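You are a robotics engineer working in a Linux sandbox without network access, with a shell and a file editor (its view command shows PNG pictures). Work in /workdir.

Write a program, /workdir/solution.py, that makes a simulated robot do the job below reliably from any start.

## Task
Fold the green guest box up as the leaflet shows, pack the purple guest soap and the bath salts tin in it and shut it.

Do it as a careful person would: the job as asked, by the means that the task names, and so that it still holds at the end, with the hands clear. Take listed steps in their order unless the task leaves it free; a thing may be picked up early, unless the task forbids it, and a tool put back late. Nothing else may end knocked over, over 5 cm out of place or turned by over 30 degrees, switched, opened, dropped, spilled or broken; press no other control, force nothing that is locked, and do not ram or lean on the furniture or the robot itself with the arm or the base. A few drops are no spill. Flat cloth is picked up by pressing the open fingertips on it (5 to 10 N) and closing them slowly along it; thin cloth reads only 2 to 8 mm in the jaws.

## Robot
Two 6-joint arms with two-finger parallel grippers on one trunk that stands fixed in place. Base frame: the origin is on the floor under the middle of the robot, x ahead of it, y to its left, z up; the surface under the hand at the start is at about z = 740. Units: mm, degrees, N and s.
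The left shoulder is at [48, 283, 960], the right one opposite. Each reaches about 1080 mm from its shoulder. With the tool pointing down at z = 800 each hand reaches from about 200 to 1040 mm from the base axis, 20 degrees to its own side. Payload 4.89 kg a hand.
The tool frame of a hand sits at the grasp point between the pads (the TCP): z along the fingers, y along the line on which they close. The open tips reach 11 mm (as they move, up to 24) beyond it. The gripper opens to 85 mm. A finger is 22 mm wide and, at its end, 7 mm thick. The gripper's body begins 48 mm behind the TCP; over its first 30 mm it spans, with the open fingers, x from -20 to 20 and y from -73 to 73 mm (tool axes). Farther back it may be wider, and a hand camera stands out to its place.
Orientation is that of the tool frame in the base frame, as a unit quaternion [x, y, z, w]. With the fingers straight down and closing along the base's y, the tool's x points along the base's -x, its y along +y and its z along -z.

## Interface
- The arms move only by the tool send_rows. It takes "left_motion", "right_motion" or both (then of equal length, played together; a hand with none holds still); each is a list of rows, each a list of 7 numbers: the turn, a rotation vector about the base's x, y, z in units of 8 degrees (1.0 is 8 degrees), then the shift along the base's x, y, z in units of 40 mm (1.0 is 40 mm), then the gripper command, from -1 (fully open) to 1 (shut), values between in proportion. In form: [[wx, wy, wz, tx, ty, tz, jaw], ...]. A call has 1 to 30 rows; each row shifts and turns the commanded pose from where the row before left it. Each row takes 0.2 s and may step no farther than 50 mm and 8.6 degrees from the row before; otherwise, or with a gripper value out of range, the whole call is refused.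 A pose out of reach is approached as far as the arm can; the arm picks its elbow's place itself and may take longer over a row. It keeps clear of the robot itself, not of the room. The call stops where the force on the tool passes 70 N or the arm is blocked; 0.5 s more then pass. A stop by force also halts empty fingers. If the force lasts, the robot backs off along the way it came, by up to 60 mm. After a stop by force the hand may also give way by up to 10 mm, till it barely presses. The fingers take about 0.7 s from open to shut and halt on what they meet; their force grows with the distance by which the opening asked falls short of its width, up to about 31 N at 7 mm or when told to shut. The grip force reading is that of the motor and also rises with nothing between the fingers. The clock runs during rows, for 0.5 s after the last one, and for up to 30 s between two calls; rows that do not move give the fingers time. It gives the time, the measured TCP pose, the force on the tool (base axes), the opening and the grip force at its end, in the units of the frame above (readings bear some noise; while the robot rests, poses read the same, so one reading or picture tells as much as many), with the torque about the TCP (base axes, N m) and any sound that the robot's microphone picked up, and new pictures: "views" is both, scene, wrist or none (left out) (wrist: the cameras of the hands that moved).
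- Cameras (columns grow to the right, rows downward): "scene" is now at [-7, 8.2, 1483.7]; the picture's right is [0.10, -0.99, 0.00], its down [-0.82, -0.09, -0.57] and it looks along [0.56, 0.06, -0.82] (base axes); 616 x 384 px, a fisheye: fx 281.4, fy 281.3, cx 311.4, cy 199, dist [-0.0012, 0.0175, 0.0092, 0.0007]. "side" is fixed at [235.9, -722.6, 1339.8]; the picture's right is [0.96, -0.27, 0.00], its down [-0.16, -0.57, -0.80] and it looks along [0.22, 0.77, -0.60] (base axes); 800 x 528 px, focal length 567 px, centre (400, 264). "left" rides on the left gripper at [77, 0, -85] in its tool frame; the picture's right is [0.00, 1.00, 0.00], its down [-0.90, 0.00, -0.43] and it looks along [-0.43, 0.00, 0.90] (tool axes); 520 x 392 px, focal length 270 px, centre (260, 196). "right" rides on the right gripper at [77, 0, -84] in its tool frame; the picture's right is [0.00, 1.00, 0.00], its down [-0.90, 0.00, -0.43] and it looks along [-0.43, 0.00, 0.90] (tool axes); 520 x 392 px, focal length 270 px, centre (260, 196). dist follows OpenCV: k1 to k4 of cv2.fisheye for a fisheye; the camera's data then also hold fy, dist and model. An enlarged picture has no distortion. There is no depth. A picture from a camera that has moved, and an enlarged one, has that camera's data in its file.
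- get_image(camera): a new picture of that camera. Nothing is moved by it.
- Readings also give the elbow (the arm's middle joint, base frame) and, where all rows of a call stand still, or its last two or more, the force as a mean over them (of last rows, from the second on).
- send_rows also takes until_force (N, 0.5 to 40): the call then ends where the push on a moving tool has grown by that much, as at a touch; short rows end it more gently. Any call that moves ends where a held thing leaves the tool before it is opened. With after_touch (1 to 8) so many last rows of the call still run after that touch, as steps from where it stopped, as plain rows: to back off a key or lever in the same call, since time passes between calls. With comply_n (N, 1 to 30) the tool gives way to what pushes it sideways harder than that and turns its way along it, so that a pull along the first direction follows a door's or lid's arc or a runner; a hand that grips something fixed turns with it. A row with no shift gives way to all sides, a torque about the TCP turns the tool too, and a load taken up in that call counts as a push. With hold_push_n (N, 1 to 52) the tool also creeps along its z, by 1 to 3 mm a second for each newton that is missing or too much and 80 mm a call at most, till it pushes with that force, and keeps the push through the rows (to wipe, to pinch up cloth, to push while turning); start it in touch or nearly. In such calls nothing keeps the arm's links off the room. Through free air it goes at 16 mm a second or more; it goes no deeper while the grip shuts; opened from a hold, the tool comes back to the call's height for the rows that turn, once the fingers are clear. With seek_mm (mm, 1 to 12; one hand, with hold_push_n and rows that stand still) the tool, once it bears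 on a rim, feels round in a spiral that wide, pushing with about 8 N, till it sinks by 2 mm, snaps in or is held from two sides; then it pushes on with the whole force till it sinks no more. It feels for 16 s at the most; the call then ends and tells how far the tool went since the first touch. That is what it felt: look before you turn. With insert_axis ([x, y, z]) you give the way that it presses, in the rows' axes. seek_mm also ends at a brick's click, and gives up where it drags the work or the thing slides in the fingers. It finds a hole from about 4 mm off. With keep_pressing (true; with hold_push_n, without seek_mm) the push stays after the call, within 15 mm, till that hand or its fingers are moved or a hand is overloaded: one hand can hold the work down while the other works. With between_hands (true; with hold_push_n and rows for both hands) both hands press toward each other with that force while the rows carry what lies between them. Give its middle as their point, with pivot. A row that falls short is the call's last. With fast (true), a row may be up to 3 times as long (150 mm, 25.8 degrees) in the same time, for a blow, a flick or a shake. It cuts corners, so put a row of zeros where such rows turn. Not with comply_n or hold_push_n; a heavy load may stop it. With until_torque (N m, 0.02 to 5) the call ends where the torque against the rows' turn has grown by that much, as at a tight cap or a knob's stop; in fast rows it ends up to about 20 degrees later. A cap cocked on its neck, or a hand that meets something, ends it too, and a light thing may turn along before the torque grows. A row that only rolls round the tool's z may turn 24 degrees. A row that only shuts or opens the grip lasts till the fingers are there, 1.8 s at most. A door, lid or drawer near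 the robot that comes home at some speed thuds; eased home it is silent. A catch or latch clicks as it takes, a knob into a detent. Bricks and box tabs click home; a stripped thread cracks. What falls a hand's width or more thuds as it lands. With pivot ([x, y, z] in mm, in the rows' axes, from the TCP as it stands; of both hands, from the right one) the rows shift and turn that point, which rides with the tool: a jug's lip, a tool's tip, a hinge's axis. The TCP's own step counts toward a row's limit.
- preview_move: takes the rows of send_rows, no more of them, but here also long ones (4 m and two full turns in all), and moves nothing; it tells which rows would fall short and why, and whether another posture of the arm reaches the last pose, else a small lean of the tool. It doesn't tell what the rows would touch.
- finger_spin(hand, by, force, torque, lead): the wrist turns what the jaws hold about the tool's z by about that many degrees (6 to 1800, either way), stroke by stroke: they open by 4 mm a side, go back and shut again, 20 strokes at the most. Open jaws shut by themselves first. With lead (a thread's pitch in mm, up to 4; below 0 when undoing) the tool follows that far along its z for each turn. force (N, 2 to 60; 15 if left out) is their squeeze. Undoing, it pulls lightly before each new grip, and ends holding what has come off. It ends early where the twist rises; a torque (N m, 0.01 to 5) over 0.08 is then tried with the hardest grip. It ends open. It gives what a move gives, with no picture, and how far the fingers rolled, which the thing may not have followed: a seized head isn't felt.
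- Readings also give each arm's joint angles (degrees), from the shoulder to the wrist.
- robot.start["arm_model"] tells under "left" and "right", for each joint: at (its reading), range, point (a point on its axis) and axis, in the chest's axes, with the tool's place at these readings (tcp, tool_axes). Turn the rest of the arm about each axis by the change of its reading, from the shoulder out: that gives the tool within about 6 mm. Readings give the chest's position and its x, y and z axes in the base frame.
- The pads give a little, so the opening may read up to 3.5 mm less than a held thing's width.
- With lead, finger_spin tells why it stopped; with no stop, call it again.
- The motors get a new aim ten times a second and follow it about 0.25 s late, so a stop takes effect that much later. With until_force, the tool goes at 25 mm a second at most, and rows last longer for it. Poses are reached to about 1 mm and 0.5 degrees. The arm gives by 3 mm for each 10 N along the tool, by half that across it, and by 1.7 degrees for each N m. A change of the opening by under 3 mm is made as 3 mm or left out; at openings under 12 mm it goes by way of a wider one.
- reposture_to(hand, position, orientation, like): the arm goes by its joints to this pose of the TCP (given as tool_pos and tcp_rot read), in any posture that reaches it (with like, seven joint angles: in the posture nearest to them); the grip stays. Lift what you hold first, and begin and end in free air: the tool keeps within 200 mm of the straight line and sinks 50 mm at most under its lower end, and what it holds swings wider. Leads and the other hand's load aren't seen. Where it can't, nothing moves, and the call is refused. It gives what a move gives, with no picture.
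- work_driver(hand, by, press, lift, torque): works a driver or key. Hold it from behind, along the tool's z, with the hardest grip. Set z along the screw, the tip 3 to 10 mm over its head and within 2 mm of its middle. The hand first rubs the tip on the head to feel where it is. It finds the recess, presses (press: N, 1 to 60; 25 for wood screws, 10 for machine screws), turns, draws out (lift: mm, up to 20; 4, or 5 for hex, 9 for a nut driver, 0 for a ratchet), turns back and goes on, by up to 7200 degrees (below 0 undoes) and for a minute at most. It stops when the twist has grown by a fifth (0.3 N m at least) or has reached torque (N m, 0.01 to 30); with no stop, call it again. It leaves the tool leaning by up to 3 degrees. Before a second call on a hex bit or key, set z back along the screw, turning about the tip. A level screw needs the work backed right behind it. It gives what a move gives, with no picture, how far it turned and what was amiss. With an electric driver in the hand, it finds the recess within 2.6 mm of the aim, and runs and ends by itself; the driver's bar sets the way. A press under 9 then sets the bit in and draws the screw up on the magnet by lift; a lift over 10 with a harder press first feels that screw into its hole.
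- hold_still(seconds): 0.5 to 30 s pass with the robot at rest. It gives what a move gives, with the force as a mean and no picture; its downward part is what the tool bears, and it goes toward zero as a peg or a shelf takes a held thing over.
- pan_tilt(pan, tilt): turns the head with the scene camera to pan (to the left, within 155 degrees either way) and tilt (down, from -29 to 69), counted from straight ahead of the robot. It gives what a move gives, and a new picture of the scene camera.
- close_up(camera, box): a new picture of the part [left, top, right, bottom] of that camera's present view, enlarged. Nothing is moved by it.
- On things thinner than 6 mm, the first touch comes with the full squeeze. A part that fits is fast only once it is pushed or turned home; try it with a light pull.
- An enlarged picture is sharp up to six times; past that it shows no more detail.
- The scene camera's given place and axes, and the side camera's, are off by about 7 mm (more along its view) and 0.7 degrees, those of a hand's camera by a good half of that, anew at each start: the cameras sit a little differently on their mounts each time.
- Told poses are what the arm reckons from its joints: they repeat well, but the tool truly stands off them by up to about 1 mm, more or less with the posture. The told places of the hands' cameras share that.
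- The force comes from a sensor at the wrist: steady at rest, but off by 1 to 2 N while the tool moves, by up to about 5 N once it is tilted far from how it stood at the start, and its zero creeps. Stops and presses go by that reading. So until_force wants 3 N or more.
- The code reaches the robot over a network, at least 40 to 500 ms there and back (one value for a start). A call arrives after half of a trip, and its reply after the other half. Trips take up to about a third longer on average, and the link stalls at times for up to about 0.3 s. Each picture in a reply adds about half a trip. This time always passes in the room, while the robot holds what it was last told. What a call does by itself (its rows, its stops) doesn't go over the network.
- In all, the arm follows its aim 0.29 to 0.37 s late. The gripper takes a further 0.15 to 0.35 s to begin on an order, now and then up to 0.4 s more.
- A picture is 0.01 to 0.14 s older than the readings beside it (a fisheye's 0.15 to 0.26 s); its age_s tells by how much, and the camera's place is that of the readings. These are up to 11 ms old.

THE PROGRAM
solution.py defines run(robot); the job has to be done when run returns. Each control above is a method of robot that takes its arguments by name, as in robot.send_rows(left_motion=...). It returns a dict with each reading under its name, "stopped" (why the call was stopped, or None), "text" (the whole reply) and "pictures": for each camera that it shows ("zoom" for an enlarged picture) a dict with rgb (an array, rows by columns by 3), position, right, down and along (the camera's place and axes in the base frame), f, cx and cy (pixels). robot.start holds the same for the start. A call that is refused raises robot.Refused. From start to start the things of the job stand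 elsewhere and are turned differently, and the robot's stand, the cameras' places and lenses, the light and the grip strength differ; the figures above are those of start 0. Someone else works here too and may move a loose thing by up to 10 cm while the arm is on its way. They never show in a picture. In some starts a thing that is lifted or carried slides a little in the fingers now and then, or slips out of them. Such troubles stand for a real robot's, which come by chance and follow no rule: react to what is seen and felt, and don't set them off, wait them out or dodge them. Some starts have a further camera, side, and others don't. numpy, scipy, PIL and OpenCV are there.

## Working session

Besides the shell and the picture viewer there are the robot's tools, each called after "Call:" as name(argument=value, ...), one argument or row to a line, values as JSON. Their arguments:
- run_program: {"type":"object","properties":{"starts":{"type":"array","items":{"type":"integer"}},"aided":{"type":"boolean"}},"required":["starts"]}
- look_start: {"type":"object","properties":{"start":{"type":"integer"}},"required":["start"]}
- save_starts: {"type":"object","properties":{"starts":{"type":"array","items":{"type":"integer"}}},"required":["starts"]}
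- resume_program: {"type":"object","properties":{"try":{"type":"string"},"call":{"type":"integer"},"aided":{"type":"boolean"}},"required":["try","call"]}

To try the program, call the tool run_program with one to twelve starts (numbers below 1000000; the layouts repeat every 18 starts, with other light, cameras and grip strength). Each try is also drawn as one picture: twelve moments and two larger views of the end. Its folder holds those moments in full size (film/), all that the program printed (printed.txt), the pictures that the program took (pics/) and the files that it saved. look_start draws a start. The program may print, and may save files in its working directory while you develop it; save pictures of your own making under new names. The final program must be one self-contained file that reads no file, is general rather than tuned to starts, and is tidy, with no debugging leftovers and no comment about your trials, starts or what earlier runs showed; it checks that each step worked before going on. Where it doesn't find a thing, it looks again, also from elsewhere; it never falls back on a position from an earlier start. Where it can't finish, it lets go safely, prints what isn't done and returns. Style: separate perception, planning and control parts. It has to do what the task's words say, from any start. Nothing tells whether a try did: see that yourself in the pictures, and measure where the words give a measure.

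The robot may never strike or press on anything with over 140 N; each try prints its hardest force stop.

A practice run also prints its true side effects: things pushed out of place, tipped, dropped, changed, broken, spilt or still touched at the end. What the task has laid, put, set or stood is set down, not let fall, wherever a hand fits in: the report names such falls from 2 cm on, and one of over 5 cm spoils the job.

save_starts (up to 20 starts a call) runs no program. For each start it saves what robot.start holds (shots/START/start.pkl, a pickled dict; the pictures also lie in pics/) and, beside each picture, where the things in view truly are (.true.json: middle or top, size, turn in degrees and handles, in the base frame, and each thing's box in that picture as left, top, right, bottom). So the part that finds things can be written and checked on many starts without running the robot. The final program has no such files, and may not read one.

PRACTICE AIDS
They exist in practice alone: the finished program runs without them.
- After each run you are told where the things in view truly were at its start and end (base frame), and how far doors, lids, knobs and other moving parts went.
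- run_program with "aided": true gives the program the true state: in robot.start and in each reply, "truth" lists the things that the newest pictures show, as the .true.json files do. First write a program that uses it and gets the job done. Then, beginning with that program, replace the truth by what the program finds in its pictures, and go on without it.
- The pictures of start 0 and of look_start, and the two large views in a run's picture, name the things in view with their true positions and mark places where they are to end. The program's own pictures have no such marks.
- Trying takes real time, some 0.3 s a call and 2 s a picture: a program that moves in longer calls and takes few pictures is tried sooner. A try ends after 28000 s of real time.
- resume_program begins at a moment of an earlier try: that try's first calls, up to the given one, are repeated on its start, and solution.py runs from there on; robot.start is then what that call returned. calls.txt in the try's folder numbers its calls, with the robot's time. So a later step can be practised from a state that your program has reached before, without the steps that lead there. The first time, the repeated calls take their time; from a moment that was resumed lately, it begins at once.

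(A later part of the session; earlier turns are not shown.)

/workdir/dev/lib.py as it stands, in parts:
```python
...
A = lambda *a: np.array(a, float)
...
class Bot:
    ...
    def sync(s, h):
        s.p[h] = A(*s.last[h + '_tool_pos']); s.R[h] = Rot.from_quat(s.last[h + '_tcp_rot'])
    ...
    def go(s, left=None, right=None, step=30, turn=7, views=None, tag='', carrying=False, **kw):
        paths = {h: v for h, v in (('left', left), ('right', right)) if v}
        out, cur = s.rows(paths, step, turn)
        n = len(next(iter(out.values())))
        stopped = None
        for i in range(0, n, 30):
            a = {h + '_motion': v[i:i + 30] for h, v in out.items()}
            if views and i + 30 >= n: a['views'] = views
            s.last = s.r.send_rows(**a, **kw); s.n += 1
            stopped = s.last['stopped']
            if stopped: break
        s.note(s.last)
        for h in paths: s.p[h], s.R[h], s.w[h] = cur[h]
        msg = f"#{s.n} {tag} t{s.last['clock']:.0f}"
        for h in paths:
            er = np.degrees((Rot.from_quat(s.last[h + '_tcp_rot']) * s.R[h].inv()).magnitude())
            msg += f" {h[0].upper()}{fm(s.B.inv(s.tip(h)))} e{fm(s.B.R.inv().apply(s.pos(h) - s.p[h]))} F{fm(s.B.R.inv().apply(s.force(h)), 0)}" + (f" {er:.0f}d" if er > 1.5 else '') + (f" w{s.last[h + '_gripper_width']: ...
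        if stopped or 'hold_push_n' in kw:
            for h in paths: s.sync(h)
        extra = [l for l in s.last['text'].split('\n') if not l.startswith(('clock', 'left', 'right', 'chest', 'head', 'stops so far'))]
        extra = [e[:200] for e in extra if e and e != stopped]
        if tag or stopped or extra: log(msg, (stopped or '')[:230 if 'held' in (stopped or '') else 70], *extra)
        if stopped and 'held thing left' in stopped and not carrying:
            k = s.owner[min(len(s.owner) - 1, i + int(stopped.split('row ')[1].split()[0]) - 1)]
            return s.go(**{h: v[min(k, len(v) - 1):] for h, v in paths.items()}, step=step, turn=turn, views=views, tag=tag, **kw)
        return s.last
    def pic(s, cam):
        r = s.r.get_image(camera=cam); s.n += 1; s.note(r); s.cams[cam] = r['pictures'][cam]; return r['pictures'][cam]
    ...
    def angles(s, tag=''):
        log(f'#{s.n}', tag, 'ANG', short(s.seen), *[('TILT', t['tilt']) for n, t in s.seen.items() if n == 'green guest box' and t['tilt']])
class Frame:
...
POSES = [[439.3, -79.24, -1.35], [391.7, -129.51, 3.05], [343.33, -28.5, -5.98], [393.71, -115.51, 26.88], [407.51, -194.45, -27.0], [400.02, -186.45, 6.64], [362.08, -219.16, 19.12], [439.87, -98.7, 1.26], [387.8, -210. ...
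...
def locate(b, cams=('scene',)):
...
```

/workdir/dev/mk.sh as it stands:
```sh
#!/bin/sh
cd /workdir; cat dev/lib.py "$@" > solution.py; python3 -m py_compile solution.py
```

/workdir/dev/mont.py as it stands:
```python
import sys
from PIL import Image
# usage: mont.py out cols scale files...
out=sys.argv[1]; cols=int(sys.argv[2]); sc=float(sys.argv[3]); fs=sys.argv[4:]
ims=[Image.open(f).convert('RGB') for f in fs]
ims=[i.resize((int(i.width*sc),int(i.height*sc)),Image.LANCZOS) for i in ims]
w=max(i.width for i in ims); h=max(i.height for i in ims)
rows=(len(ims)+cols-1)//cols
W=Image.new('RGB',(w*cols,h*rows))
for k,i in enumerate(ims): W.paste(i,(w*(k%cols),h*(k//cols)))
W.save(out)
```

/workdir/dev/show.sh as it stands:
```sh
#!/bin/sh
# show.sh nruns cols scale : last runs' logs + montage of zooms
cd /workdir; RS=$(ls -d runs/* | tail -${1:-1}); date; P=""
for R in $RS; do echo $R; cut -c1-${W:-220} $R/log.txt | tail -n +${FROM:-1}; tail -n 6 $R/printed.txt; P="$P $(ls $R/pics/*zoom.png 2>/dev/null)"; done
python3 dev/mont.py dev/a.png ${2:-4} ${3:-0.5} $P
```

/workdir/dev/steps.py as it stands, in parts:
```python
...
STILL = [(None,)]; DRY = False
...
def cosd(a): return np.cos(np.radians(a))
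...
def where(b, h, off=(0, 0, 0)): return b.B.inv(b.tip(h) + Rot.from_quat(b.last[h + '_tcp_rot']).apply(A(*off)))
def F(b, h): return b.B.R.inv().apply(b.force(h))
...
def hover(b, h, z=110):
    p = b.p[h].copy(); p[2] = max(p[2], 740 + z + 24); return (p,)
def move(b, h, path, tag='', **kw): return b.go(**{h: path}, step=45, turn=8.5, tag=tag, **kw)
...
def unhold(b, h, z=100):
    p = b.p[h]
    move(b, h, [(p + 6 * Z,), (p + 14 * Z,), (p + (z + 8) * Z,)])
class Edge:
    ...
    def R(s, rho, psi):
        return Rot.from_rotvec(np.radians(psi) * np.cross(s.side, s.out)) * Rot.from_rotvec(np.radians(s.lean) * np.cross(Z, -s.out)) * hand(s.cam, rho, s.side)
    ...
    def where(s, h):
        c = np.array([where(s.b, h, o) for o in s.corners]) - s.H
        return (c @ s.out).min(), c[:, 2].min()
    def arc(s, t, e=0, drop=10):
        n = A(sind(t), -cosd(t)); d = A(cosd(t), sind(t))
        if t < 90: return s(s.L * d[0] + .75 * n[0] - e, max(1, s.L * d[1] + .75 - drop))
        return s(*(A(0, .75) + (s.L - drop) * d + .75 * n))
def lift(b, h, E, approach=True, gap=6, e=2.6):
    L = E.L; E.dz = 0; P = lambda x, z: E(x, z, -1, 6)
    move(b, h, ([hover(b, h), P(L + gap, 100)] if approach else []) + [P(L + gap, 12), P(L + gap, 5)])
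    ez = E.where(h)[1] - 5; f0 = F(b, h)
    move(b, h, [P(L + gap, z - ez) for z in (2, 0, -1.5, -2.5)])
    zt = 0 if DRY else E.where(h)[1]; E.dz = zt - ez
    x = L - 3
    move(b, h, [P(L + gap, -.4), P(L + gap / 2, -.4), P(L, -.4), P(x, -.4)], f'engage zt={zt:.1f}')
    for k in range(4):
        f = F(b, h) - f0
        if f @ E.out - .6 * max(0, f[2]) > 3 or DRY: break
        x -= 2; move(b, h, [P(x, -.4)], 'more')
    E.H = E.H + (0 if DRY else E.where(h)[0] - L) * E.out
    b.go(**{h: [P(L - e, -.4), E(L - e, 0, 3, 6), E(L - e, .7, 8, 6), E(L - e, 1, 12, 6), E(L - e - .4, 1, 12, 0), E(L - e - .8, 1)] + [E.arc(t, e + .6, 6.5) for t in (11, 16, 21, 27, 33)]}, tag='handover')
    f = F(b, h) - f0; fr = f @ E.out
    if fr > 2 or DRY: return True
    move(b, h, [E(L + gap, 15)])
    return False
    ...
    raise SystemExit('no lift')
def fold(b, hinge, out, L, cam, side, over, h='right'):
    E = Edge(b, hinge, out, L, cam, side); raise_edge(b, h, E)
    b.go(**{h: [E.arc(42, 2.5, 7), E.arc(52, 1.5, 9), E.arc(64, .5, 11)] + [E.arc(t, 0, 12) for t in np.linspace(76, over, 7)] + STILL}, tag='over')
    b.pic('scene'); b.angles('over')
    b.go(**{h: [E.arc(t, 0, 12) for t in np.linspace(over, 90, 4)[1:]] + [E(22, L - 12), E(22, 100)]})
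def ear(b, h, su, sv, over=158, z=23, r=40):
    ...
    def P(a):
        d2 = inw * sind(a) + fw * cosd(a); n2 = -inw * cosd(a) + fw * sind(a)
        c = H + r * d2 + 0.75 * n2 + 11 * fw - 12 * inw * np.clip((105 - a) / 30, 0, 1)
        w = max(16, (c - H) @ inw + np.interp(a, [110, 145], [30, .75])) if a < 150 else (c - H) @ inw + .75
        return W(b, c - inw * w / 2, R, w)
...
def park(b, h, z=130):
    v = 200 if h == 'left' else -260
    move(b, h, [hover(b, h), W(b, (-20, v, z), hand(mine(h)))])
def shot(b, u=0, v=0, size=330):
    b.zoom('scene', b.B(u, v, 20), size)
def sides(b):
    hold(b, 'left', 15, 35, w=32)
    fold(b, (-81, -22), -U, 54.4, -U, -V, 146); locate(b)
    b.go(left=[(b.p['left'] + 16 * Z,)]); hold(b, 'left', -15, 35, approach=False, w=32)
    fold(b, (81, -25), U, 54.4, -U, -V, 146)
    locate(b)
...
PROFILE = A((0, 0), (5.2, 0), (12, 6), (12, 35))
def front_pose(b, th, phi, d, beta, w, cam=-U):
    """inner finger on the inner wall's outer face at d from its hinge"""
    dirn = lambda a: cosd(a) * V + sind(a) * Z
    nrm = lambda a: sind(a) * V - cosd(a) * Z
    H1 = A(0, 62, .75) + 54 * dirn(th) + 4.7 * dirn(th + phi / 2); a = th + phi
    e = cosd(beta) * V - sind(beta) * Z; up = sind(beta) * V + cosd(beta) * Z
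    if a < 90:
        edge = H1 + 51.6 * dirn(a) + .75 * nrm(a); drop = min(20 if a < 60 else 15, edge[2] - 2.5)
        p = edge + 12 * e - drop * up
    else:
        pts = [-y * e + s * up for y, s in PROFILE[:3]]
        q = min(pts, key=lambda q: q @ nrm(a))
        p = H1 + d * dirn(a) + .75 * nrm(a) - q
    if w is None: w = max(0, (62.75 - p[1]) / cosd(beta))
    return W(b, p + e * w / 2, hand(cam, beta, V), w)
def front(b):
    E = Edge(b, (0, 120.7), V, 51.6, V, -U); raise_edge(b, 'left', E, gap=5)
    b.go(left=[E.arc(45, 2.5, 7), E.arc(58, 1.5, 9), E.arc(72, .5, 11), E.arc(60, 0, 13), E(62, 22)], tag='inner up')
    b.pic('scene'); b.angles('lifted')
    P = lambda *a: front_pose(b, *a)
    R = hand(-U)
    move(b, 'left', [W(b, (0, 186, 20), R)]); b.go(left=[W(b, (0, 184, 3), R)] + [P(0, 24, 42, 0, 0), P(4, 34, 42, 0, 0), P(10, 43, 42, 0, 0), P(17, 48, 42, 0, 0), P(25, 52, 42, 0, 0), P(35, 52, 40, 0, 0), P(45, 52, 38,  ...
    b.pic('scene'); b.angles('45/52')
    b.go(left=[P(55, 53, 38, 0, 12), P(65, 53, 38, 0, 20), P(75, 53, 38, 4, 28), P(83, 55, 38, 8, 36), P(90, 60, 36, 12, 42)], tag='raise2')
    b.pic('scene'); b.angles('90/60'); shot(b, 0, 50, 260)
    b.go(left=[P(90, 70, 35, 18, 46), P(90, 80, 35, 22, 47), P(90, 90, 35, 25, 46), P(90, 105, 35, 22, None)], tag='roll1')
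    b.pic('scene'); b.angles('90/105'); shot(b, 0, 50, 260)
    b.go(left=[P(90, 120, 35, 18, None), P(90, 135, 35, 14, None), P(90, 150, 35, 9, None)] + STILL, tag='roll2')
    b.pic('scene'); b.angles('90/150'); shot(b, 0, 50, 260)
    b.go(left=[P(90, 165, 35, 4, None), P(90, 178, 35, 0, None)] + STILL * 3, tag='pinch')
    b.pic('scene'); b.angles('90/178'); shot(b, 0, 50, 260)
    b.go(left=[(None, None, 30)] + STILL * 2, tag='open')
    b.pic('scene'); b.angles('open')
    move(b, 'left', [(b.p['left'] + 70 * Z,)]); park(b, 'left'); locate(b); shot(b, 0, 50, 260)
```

```bash
cd /workdir/dev
python3 - <<'E'
s=open('lib.py').read()
s=s.replace('''        if stopped or 'hold_push_n' in kw:
            for h in paths: s.sync(h)
''','''        rest = {h: [(s.p[h], s.R[h], s.w[h])] for h in s.p if h not in paths}
        if stopped or 'hold_push_n' in kw:
            for h in (s.p if stopped else paths): s.sync(h)
''')
s=s.replace("return s.go(**{h: v[min(k, len(v) - 1):] for h, v in paths.items()}, step","return s.go(**rest, **{h: v[min(k, len(v) - 1):] for h, v in paths.items()}, step")
s=s.replace("(stopped or '')[:230 if 'held' in (stopped or '') else 70]","(stopped or '')[:66]")
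open('lib.py','w').write(s)
s=open('steps.py').read()
i=s.index('def lift('); j=s.index('def fold(')
s=s[:i]+'''def lift(b, h, E, approach=True, gap=6, skim=.3):
    L = E.L; E.dz = 0; P = lambda x, z: E(x, z, -1, 4)
    move(b, h, ([hover(b, h), P(L + gap, 100)] if approach else []) + [P(L + gap, 12), P(L + gap, 5)])
    ez = E.where(h)[1] - 5; f0 = F(b, h)
    move(b, h, [P(L + gap, z - ez) for z in (2, 0, -1.5, -2.5)])
    zt = 0 if DRY else E.where(h)[1]; E.dz = zt - ez
    x = L - 2
    move(b, h, [P(L + gap, skim + .6), P(L + gap, skim), P(L + gap / 2, skim), P(L, skim), P(x, skim)], f'engage zt={zt:.1f}')
    for k in range(4):
        f = F(b, h) - f0
        if f @ E.out - .6 * max(0, f[2]) > 2 or DRY: break
        if E.where(h)[1] - zt > 1.2 or k == 3:
            move(b, h, [P(x, 5), P(L + gap, 12)]); return False
        x -= 1.7; move(b, h, [P(x, skim)], 'more')
    H = E.H; E.H = H + (0 if DRY else E.where(h)[0] - L) * E.out
    b.go(**{h: [E(L - 1.8, skim, 1, 4), E(L - 1.9, .6, 4, 4), E(L - 2, .8, 8, 4), E(L - 2.2, 1, 12, 4), E(L - 2.6, 1, 12, 0), E(L - 3.2, 1)] + [E.arc(t, 3, 6.5) for t in (11, 16, 21, 27, 33)]}, tag='handover')
    f = F(b, h) - f0; fr = f @ E.out
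    if fr > 2 or DRY: return True
    E.H = H; move(b, h, [E(L + gap, 15)])
    return False
def raise_edge(b, h, E, **kw):
    for k, skim in enumerate((.3, 0, .5, -.3, .2, .6)):
        if lift(b, h, E, approach=k == 0, skim=skim, **kw): return
        locate(b)
    raise SystemExit('no lift')
'''+s[j:]
s=s.replace("move(b, h, [(p + 6 * Z,), (p + 14 * Z,), (p + (z + 8) * Z,)])","move(b, h, [(p + 6 * Z, None, b.w[h] + 4), (p + 14 * Z,), (p + (z + 8) * Z,)])")
s=s.replace("b.go(left=[(b.p['left'] + 16 * Z,)]); hold","unhold(b, 'left', 12); hold")
s=s.replace("np.interp(a, [110, 145], [30, .75])","np.interp(a, [105, 135], [30, .75])")
open('steps.py','w').write(s)
E
cat > e8.py <<'E'
def run(robot):
    b=Bot(robot); b.B=Frame(*POSES[3]); locate(b)
    b.p['right']=b.p['right']-10*Z; b.w['right']=24
    front(b)
    unhold(b,'right'); park(b,'right'); locate(b); shot(b)
E
./mk.sh dev/steps.py dev/e8.py; sed -n 44,48p ../runs/014_start3/calls.txt
```

```text
44 87.7 s send_rows
45 90.2 s send_rows
46 90.5 s get_image
47 90.8 s close_up
48 92.7 s send_rows
```

Call:
resume_program(
  try="runs/014_start3",
  call=46,
  aided=true,
)

```text
start 3: the program ran to its end; ended at 137 s after 32 calls; force stops 0; side effects: none; picture: runs/015_start3/film.png
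truly, at the start (base frame, mm): green guest box middle [394.0, -115.0, 741.0], turned -153.0 degrees; purple guest soap middle [441.0, 224.0, 754.0], turned 47.0 degrees; green guest box inside top [394.0, -117.0, 742.0], turned -153.0 degrees; bath salts tin middle [374.0, 293.0, 754.0], turned 36.0 degrees; guest box leaflet middle [745.0, -129.0, 873.0], turned -95.0 degrees; red soap tray middle [407.0, 258.0, 745.0], turned 44.0 degrees; green guest box left lid wing middle [561.0, -230.0, 741.0], turned to 0.0 degrees (shut 90.0, open 0.0); green guest box left back ear middle [530.0, -146.0, 741.0], turned to 0.0 degrees (shut 90.0, open 0.0); green guest box left front ear middle [450.0, 13.0, 741.0], turned to -0.0 degrees (shut 90.0, open 0.0); green guest box lid middle [473.0, -271.0, 741.0], turned to -0.0 degrees (shut 90.0, open 0.0); green guest box lid flap middle [509.0, -344.0, 741.0], turned to -0.0 degrees (shut 90.0, open 0.0); green guest box left side middle [490.0, -67.0, 741.0], turned to -0.0 degrees (shut 90.0, open 0.0); green guest box back wall middle [434.0, -195.0, 741.0], turned to -0.0 degrees (shut 90.0, open 0.0); green guest box inner wall middle [327.0, 16.0, 741.0], turned to -0.0 degrees (shut 90.0, open 0.0); green guest box right lid wing middle [387.0, -318.0, 741.0], turned to 0.0 degrees (shut 90.0, open 0.0); green guest box wall top middle [340.0, -10.0, 741.0], turned to -0.0 degrees (shut 90.0, open 0.0)
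truly, at the end (base frame, mm): green guest box middle [395.0, -116.0, 741.0], turned -153.0 degrees; purple guest soap middle [441.0, 224.0, 754.0], turned 47.0 degrees; green guest box inside top [396.0, -117.0, 742.0], turned -153.0 degrees; bath salts tin middle [374.0, 293.0, 754.0], turned 36.0 degrees; green guest box inner wall middle [354.0, -34.0, 814.0], turned to 47.6 degrees (shut 90.0, open 0.0); green guest box wall top middle [352.0, -30.0, 786.0], turned to 3.2 degrees (shut 90.0, open 0.0); green guest box lid flap middle [511.0, -344.0, 741.0], turned to 0.0 degrees (shut 90.0, open 0.0); green guest box lid middle [474.0, -272.0, 741.0], turned to -0.0 degrees (shut 90.0, open 0.0); green guest box front wall middle [360.0, -46.0, 763.0], turned to 52.4 degrees (shut 90.0, open 0.0); green guest box right front ear middle [314.0, -87.0, 774.0], turned to 84.5 degrees (shut 90.0, open 0.0); green guest box right lid wing middle [388.0, -319.0, 741.0], turned to 0.0 degrees (shut 90.0, open 0.0); green guest box left front ear middle [420.0, -33.0, 774.0], turned to 84.4 degrees (shut 90.0, open 0.0); green guest box left lid wing middle [563.0, -231.0, 741.0], turned to 0.0 degrees (shut 90.0, open 0.0); green guest box back wall middle [436.0, -195.0, 741.0], turned to 0.0 degrees (shut 90.0, open 0.0); green guest box right back ear middle [370.0, -198.0, 774.0], turned to 85.0 degrees (shut 90.0, open 0.0); green guest box left back ear middle [476.0, -143.0, 774.0], turned to 87.8 degrees (shut 90.0, open 0.0)
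truly, parts that move: green guest box left lid wing turns from 90 (shut) to 0 (open) degrees: 0 at the start, 0 to 0 on the way, 0 at the end; green guest box left back ear turns from 90 (shut) to 0 (open) degrees: 0 at the start, -10.7 to 158 on the way, 87.8 at the end; green guest box left front ear turns from 90 (shut) to 0 (open) degrees: -0 at the start, -10.7 to 158.1 on the way, 84.4 at the end; green guest box lid turns from 90 (shut) to 0 (open) degrees: -0 at the start, -0 to -0 on the way, -0 at the end; green guest box lid flap turns from 90 (shut) to 0 (open) degrees: -0 at the start, -0 to -0 on the way, 0 at the end; green guest box left side turns from 90 (shut) to 0 (open) degrees: -0 at the start, -0 to 143.5 on the way, 75.4 at the end; green guest box back wall turns from 90 (shut) to 0 (open) degrees: -0 at the start, -0 to -0 on the way, 0 at the end; green guest box inner wall turns from 90 (shut) to 0 (open) degrees: -0 at the start, -0 to 83.1 on the way, 47.6 at the end
```

```bash
cd /workdir; W=170 dev/show.sh 1 3 0.65
```

```text
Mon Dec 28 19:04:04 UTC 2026
runs/015_start3
#1 LOC moved (0.7 -0.5) -0.1 LBE=88 LFE=84 LS=72 RBE=85 RFE=84 RS=73
#4 engage zt=0.5 t97 L(0.6 185.0 1.0) e(0.6 2.5 0.4) F(1 8 2) w24.0 
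#5 handover t100 L(-0.7 177.3 26.3) e(-0.5 2.7 0.4) F(-1 6 1) w24.0 
#6 inner up t102 L(0.6 196.6 26.1) e(0.7 0.9 0.6) F(-0 -1 0) w24.0 
#7 lifted ANG IW=23 LBE=88 LFE=84 LS=72 RBE=85 RFE=84 RS=73 WT=1
#9 raise1 t108 L(1.1 111.0 75.9) e(1.2 1.2 0.8) F(-1 1 0) 
#10 45/52 ANG FW=36 IW=54 LBE=88 LFE=84 LS=72 RBE=85 RFE=84 RS=73 WT=13
#11 raise2 t110 L(1.5 54.8 73.9) e(1.4 0.4 1.9) F(-1 -0 2) w42.0 
#12 90/60 ANG FW=90 IW=50 LBE=88 LFE=100 LS=73 RBE=85 RFE=99 RS=74 WT=10
#14 roll1 t113 L(1.7 42.5 56.3) e(1.6 -0.6 13.6) F(-0 1 29) 2d w47.3 
#15 90/105 ANG FW=96 IW=58 LBE=88 LFE=114 LS=77 RBE=85 RFE=114 RS=77 WT=15
#17 roll2 t115 L(1.9 41.9 56.7) e(1.8 -7.6 30.2) F(-4 -9 61) 5d w44.0 
#18 90/150 ANG FW=96 IW=66 LBE=88 LFE=117 LS=79 RBE=85 RFE=117 RS=79 WT=14
#20 pinch t118 L(1.9 58.7 31.9) e(1.8 -0.1 3.5) F(0 -2 6) w71.9 
#21 90/178 ANG FW=74 IW=81 LBE=88 LFE=88 LS=78 RBE=85 RFE=88 RS=78 WT=11
#23 open t125 L(2.2 57.8 32.1) e(2.1 -0.9 6.1) F(0 -1 5) w63.1 
#24 open ANG FW=72 IW=83 LBE=88 LFE=86 LS=79 RBE=85 RFE=86 RS=79 WT=11
#27 LOC moved (0.6 -0.3) -0.0 FW=52 IW=48 LBE=88 LFE=84 LS=75 RBE=85 RFE=84 RS=76 WT=3
#31 LOC moved (-0.1 0) -0.0 FW=52 IW=48 LBE=88 LFE=84 RBE=85 RFE=84 WT=3
```

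View /workdir/dev/a.png

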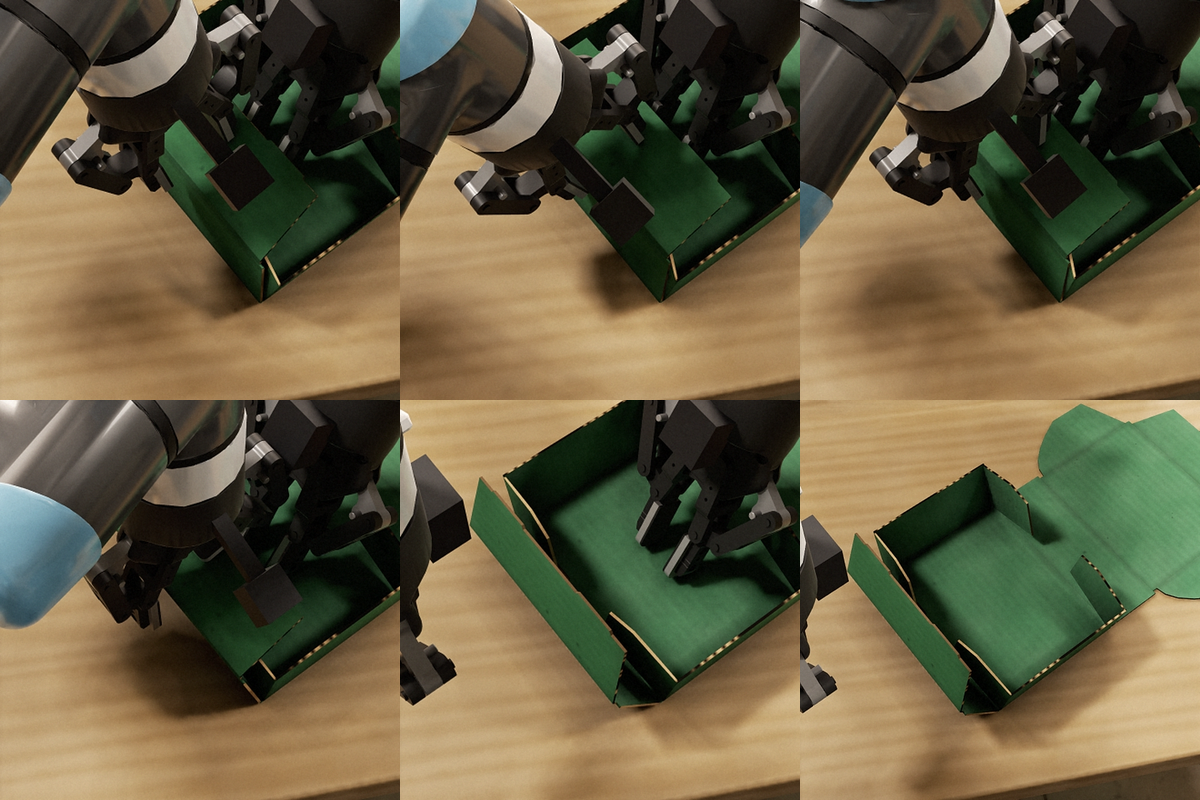

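```bash
cd /workdir/dev
python3 - <<'E'
s=open('steps.py').read()
s=s.replace("def front_pose(b, th, phi, d, beta, w, cam=-U):","def front_pose(b, th, phi, d, beta, w, margin=0, cam=-U):")
s=s.replace("4.7 * dirn(th + phi / 2)","4.7 * dirn(th + np.interp(phi, [0, 110, 180], [0, 24, 60]))")
s=s.replace("if w is None: w = max(0, (62.75 - p[1]) / cosd(beta))","if w is None: w = max(0, (.75 + margin - (p - A(0, 62, .75)) @ nrm(th)) / (e @ nrm(th)))")
i=s.index("    b.go(left=[P(55, 53, 38, 0, 12)")
s=s[:i]+'''    roll(b)
def roll(b):
    P = lambda *a: front_pose(b, *a)
    b.go(left=[P(53, 60, 38, 0, 12), P(61, 63, 38, 2, 22), P(68, 66, 38, 6, 32), P(73, 70, 37, 10, 42)], tag='raise2')
    b.pic('scene'); b.angles('73/70')
    b.go(left=[P(76, 80, 36, 16, None, 14), P(77, 92, 36, 21, None, 10), P(78, 102, 36, 24, None, 8)], tag='roll1')
    b.pic('scene'); b.angles('78/102'); shot(b, 0, 50, 260)
    b.go(left=[P(81, 112, 36, 23, None, 4), P(84, 122, 36, 20, None, 1)] + STILL, tag='roll2')
    b.pic('scene'); b.angles('84/122'); shot(b, 0, 50, 260)
    b.go(left=[P(87, 134, 36, 16, None), P(89, 146, 36, 11, None)] + STILL, tag='roll3')
    b.pic('scene'); b.angles('89/146'); shot(b, 0, 50, 260)
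    b.go(left=[P(90, 158, 36, 6, None), P(90, 168, 36, 2, None)] + STILL * 2, tag='roll4')
    b.pic('scene'); b.angles('90/168')
    b.go(left=[P(90, 178, 36, 0, 4)] + STILL * 4, tag='pinch')
    b.pic('scene'); b.angles('90/178'); shot(b, 0, 50, 260)
    b.go(left=[(b.p['left'] - 5 * Z,)] + STILL, tag='down')
    b.pic('scene'); b.angles('down')
    b.go(left=[(None, None, 24)] + STILL * 2, tag='open')
    b.pic('scene'); b.angles('open')
    move(b, 'left', [(b.p['left'] + 70 * Z,)]); park(b, 'left'); locate(b); shot(b, 0, 50, 260)
'''
open('steps.py','w').write(s)
E
cat > e8.py <<'E'
def run(robot):
    b=Bot(robot); b.B=Frame(*POSES[3]); locate(b)
    b.p['right']=b.p['right']-10*Z; b.w['right']=24
    roll(b)
E
./mk.sh dev/steps.py dev/e8.py; sed -n 54,58p ../runs/015_start3/calls.txt
```

```text
54 105.3 s send_rows
55 107.8 s send_rows
56 108.0 s get_image
57 110.0 s send_rows
58 110.2 s get_image
```

Call:
resume_program(
  try="runs/015_start3",
  call=56,
  aided=true,
)

```text
start 3: the program ran to its end; ended at 133 s after 26 calls; force stops 1, the hardest at 82 N; side effects: guest box is still touched; picture: runs/016_start3/film.png
truly, at the start (base frame, mm): green guest box middle [394.0, -115.0, 741.0], turned -153.0 degrees; purple guest soap middle [441.0, 224.0, 754.0], turned 47.0 degrees; green guest box inside top [394.0, -117.0, 742.0], turned -153.0 degrees; bath salts tin middle [374.0, 293.0, 754.0], turned 36.0 degrees; guest box leaflet middle [745.0, -129.0, 873.0], turned -95.0 degrees; red soap tray middle [407.0, 258.0, 745.0], turned 44.0 degrees; green guest box left lid wing middle [561.0, -230.0, 741.0], turned to 0.0 degrees (shut 90.0, open 0.0); green guest box left back ear middle [530.0, -146.0, 741.0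], turned to 0.0 degrees (shut 90.0, open 0.0); green guest box left front ear middle [450.0, 13.0, 741.0], turned to -0.0 degrees (shut 90.0, open 0.0); green guest box lid middle [473.0, -271.0, 741.0], turned to -0.0 degrees (shut 90.0, open 0.0); green guest box lid flap middle [509.0, -344.0, 741.0], turned to -0.0 degrees (shut 90.0, open 0.0); green guest box left side middle [490.0, -67.0, 741.0], turned to -0.0 degrees (shut 90.0, open 0.0); green guest box back wall middle [434.0, -195.0, 741.0], turned to -0.0 degrees (shut 90.0, open 0.0); green guest box inner wall middle [327.0, 16.0, 741.0], turned to -0.0 degrees (shut 90.0, open 0.0); green guest box right lid wing middle [387.0, -318.0, 741.0], turned to 0.0 degrees (shut 90.0, open 0.0); green guest box wall top middle [340.0, -10.0, 741.0], turned to -0.0 degrees (shut 90.0, open 0.0)
truly, at the end (base frame, mm): green guest box middle [400.0, -122.0, 741.0], turned -153.0 degrees; purple guest soap middle [441.0, 224.0, 754.0], turned 47.0 degrees; green guest box inside top [400.0, -123.0, 742.0], turned -153.0 degrees; bath salts tin middle [374.0, 293.0, 754.0], turned 36.0 degrees; green guest box left back ear middle [483.0, -148.0, 776.0], turned to 87.5 degrees (shut 90.0, open 0.0); green guest box right back ear middle [371.0, -206.0, 776.0], turned to 84.7 degrees (shut 90.0, open 0.0); green guest box back wall middle [439.0, -202.0, 741.0], turned to 0.0 degrees (shut 90.0, open 0.0); green guest box front wall middle [366.0, -54.0, 764.0], turned to 59.3 degrees (shut 90.0, open 0.0); green guest box left side middle [480.0, -82.0, 766.0], turned to 70.2 degrees (shut 90.0, open 0.0); green guest box right side middle [319.0, -162.0, 767.0], turned to 70.2 degrees (shut 90.0, open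 0.0); green guest box left front ear middle [428.0, -38.0, 776.0], turned to 84.4 degrees (shut 90.0, open 0.0); green guest box right front ear middle [316.0, -94.0, 776.0], turned to 84.5 degrees (shut 90.0, open 0.0); green guest box wall top middle [359.0, -41.0, 790.0], turned to 1.9 degrees (shut 90.0, open 0.0); green guest box inner wall middle [361.0, -45.0, 818.0], turned to 42.5 degrees (shut 90.0, open 0.0); green guest box lid middle [478.0, -278.0, 741.0], turned to -0.0 degrees (shut 90.0, open 0.0); green guest box left lid wing middle [566.0, -238.0, 741.0], turned to 0.0 degrees (shut 90.0, open 0.0)
truly, parts that move: green guest box left lid wing turns from 90 (shut) to 0 (open) degrees: 0 at the start, 0 to 0 on the way, 0 at the end; green guest box left back ear turns from 90 (shut) to 0 (open) degrees: 0 at the start, 0 to 87.9 on the way, 87.5 at the end; green guest box left front ear turns from 90 (shut) to 0 (open) degrees: -0 at the start, -0 to 134.5 on the way, 84.4 at the end; green guest box lid turns from 90 (shut) to 0 (open) degrees: -0 at the start, -0 to -0 on the way, -0 at the end; green guest box lid flap turns from 90 (shut) to 0 (open) degrees: -0 at the start, -0 to -0 on the way, -0 at the end; green guest box left side turns from 90 (shut) to 0 (open) degrees: -0 at the start, -0 to 82 on the way, 70.2 at the end; green guest box back wall turns from 90 (shut) to 0 (open) degrees: -0 at the start, -0 to -0 on the way, 0 at the end; green guest box inner wall turns from 90 (shut) to 0 (open) degrees: -0 at the start, -0 to 80.2 on the way, 42.5 at the end
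```

```bash
cd /workdir; W=250 dev/show.sh 1 3 0.65
```

```text
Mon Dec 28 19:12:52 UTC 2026
runs/016_start3
#1 LOC moved (1.0 -0.9) -0.1 FW=36 IW=54 LBE=88 LFE=84 LS=72 RBE=85 RFE=84 RS=73 WT=13
#2 raise2 t110 L(-0.2 75.3 76.1) e(-0.2 0.6 0.6) F(-1 -0 3) w42.9 
#3 73/70 ANG FW=73 IW=60 LBE=88 LFE=84 LS=72 RBE=85 RFE=84 RS=73 WT=11
#4 roll1 t113 L(1.2 56.1 56.9) e(1.2 -1.5 6.9) F(-1 -5 14) w49.9 
#5 78/102 ANG FW=88 IW=67 LBE=88 LFE=105 LS=74 RBE=85 RFE=104 RS=75 WT=12
#7 roll2 t115 L(1.1 44.4 52.4) e(1.0 -4.9 13.9) F(-2 -10 28) 3d w42.0 
#8 84/122 ANG FW=95 IW=72 LBE=88 LFE=119 LS=80 RBE=85 RFE=118 RS=80 WT=11
#10 roll3 t117 L(1.0 42.1 54.6) e(0.9 -7.4 26.8) F(-3 -8 54) 4d w33.7 
#11 89/146 ANG FW=95 IW=74 LBE=88 LFE=120 LS=81 RBE=85 RFE=119 RS=81 WT=12
#13 roll4 t119 L(1.7 42.7 57.2) e(1.6 -11.0 34.1) F(-2 6 10) 7d w28.4 stopped in row 3 (left hand): the held thing left the tool; the co
#14 roll4 t120 L(2.3 42.0 58.5) e(0.6 -0.8 1.9) F(-2 2 9) w16.1 R(1.7 -4.2 6.8) e(1.6 -1.5 9.8) F(-4 -2 33) w26.0 
#15 90/168 ANG FW=95 IW=77 LBE=88 LFE=122 LS=82 RBE=85 RFE=122 RS=82 WT=10
#16 pinch t122 L(3.0 41.4 60.2) e(2.8 -14.3 38.9) F(-1 0 9) 5d w4.0 stopped in row 4 (left hand): the force on the tool passed its lim
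#17 90/178 ANG FW=99 IW=67 LBE=88 LFE=129 LS=78 RBE=85 RFE=129 RS=78 WT=9
#19 down t124 L(2.9 39.5 59.9) e(-0.1 -1.8 4.6) F(-1 -1 15) w0.9 
#20 down ANG FW=101 IW=65 LBE=88 LFE=132 LS=77 RBE=85 RFE=132 RS=77 WT=10
#21 open t128 L(3.0 40.6 61.3) e(0 -0.8 5.8) F(-0 0 1) w23.5 
#22 open ANG FW=106 IW=51 LBE=88 LFE=134 LS=72 RBE=85 RFE=134 RS=72 WT=5
#25 LOC moved (1.2 -7.6) -0.3 FW=59 IW=42 LBE=88 LFE=84 LS=70 RBE=85 RFE=84 RS=70 WT=2
```

View /workdir/dev/a.png

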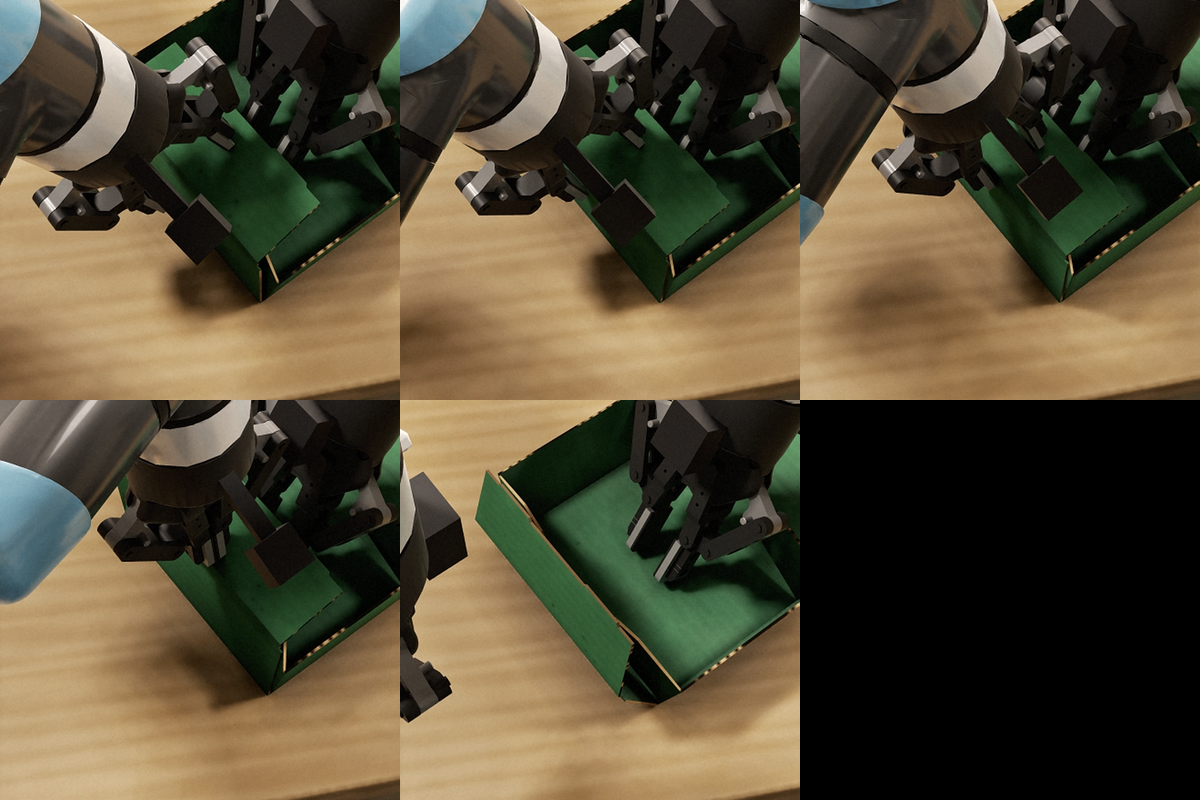

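```bash
cd /workdir; ls dev runs
```

```text
dev:
a.png
b.png
dry.py
e1.py
e2.py
e3.py
e4.py
e5.py
e6.py
e7.py
e8.py
geo.py
kin.py
lib.py
m0.png
m1.png
mk.sh
mont.py
poses.json
rect.py
show.sh
steps.py
summ.py

runs:
002_start0
003_start0
004_start0
005_start0
006_start0
007_start0
008_start0
008_start1
008_start14
008_start15
008_start7
009_start0
010_start0
010_start11
010_start3
011_start0
011_start3
012_start3
013_start0
013_start3
014_start0
014_start11
014_start3
015_start3
016_start3
```

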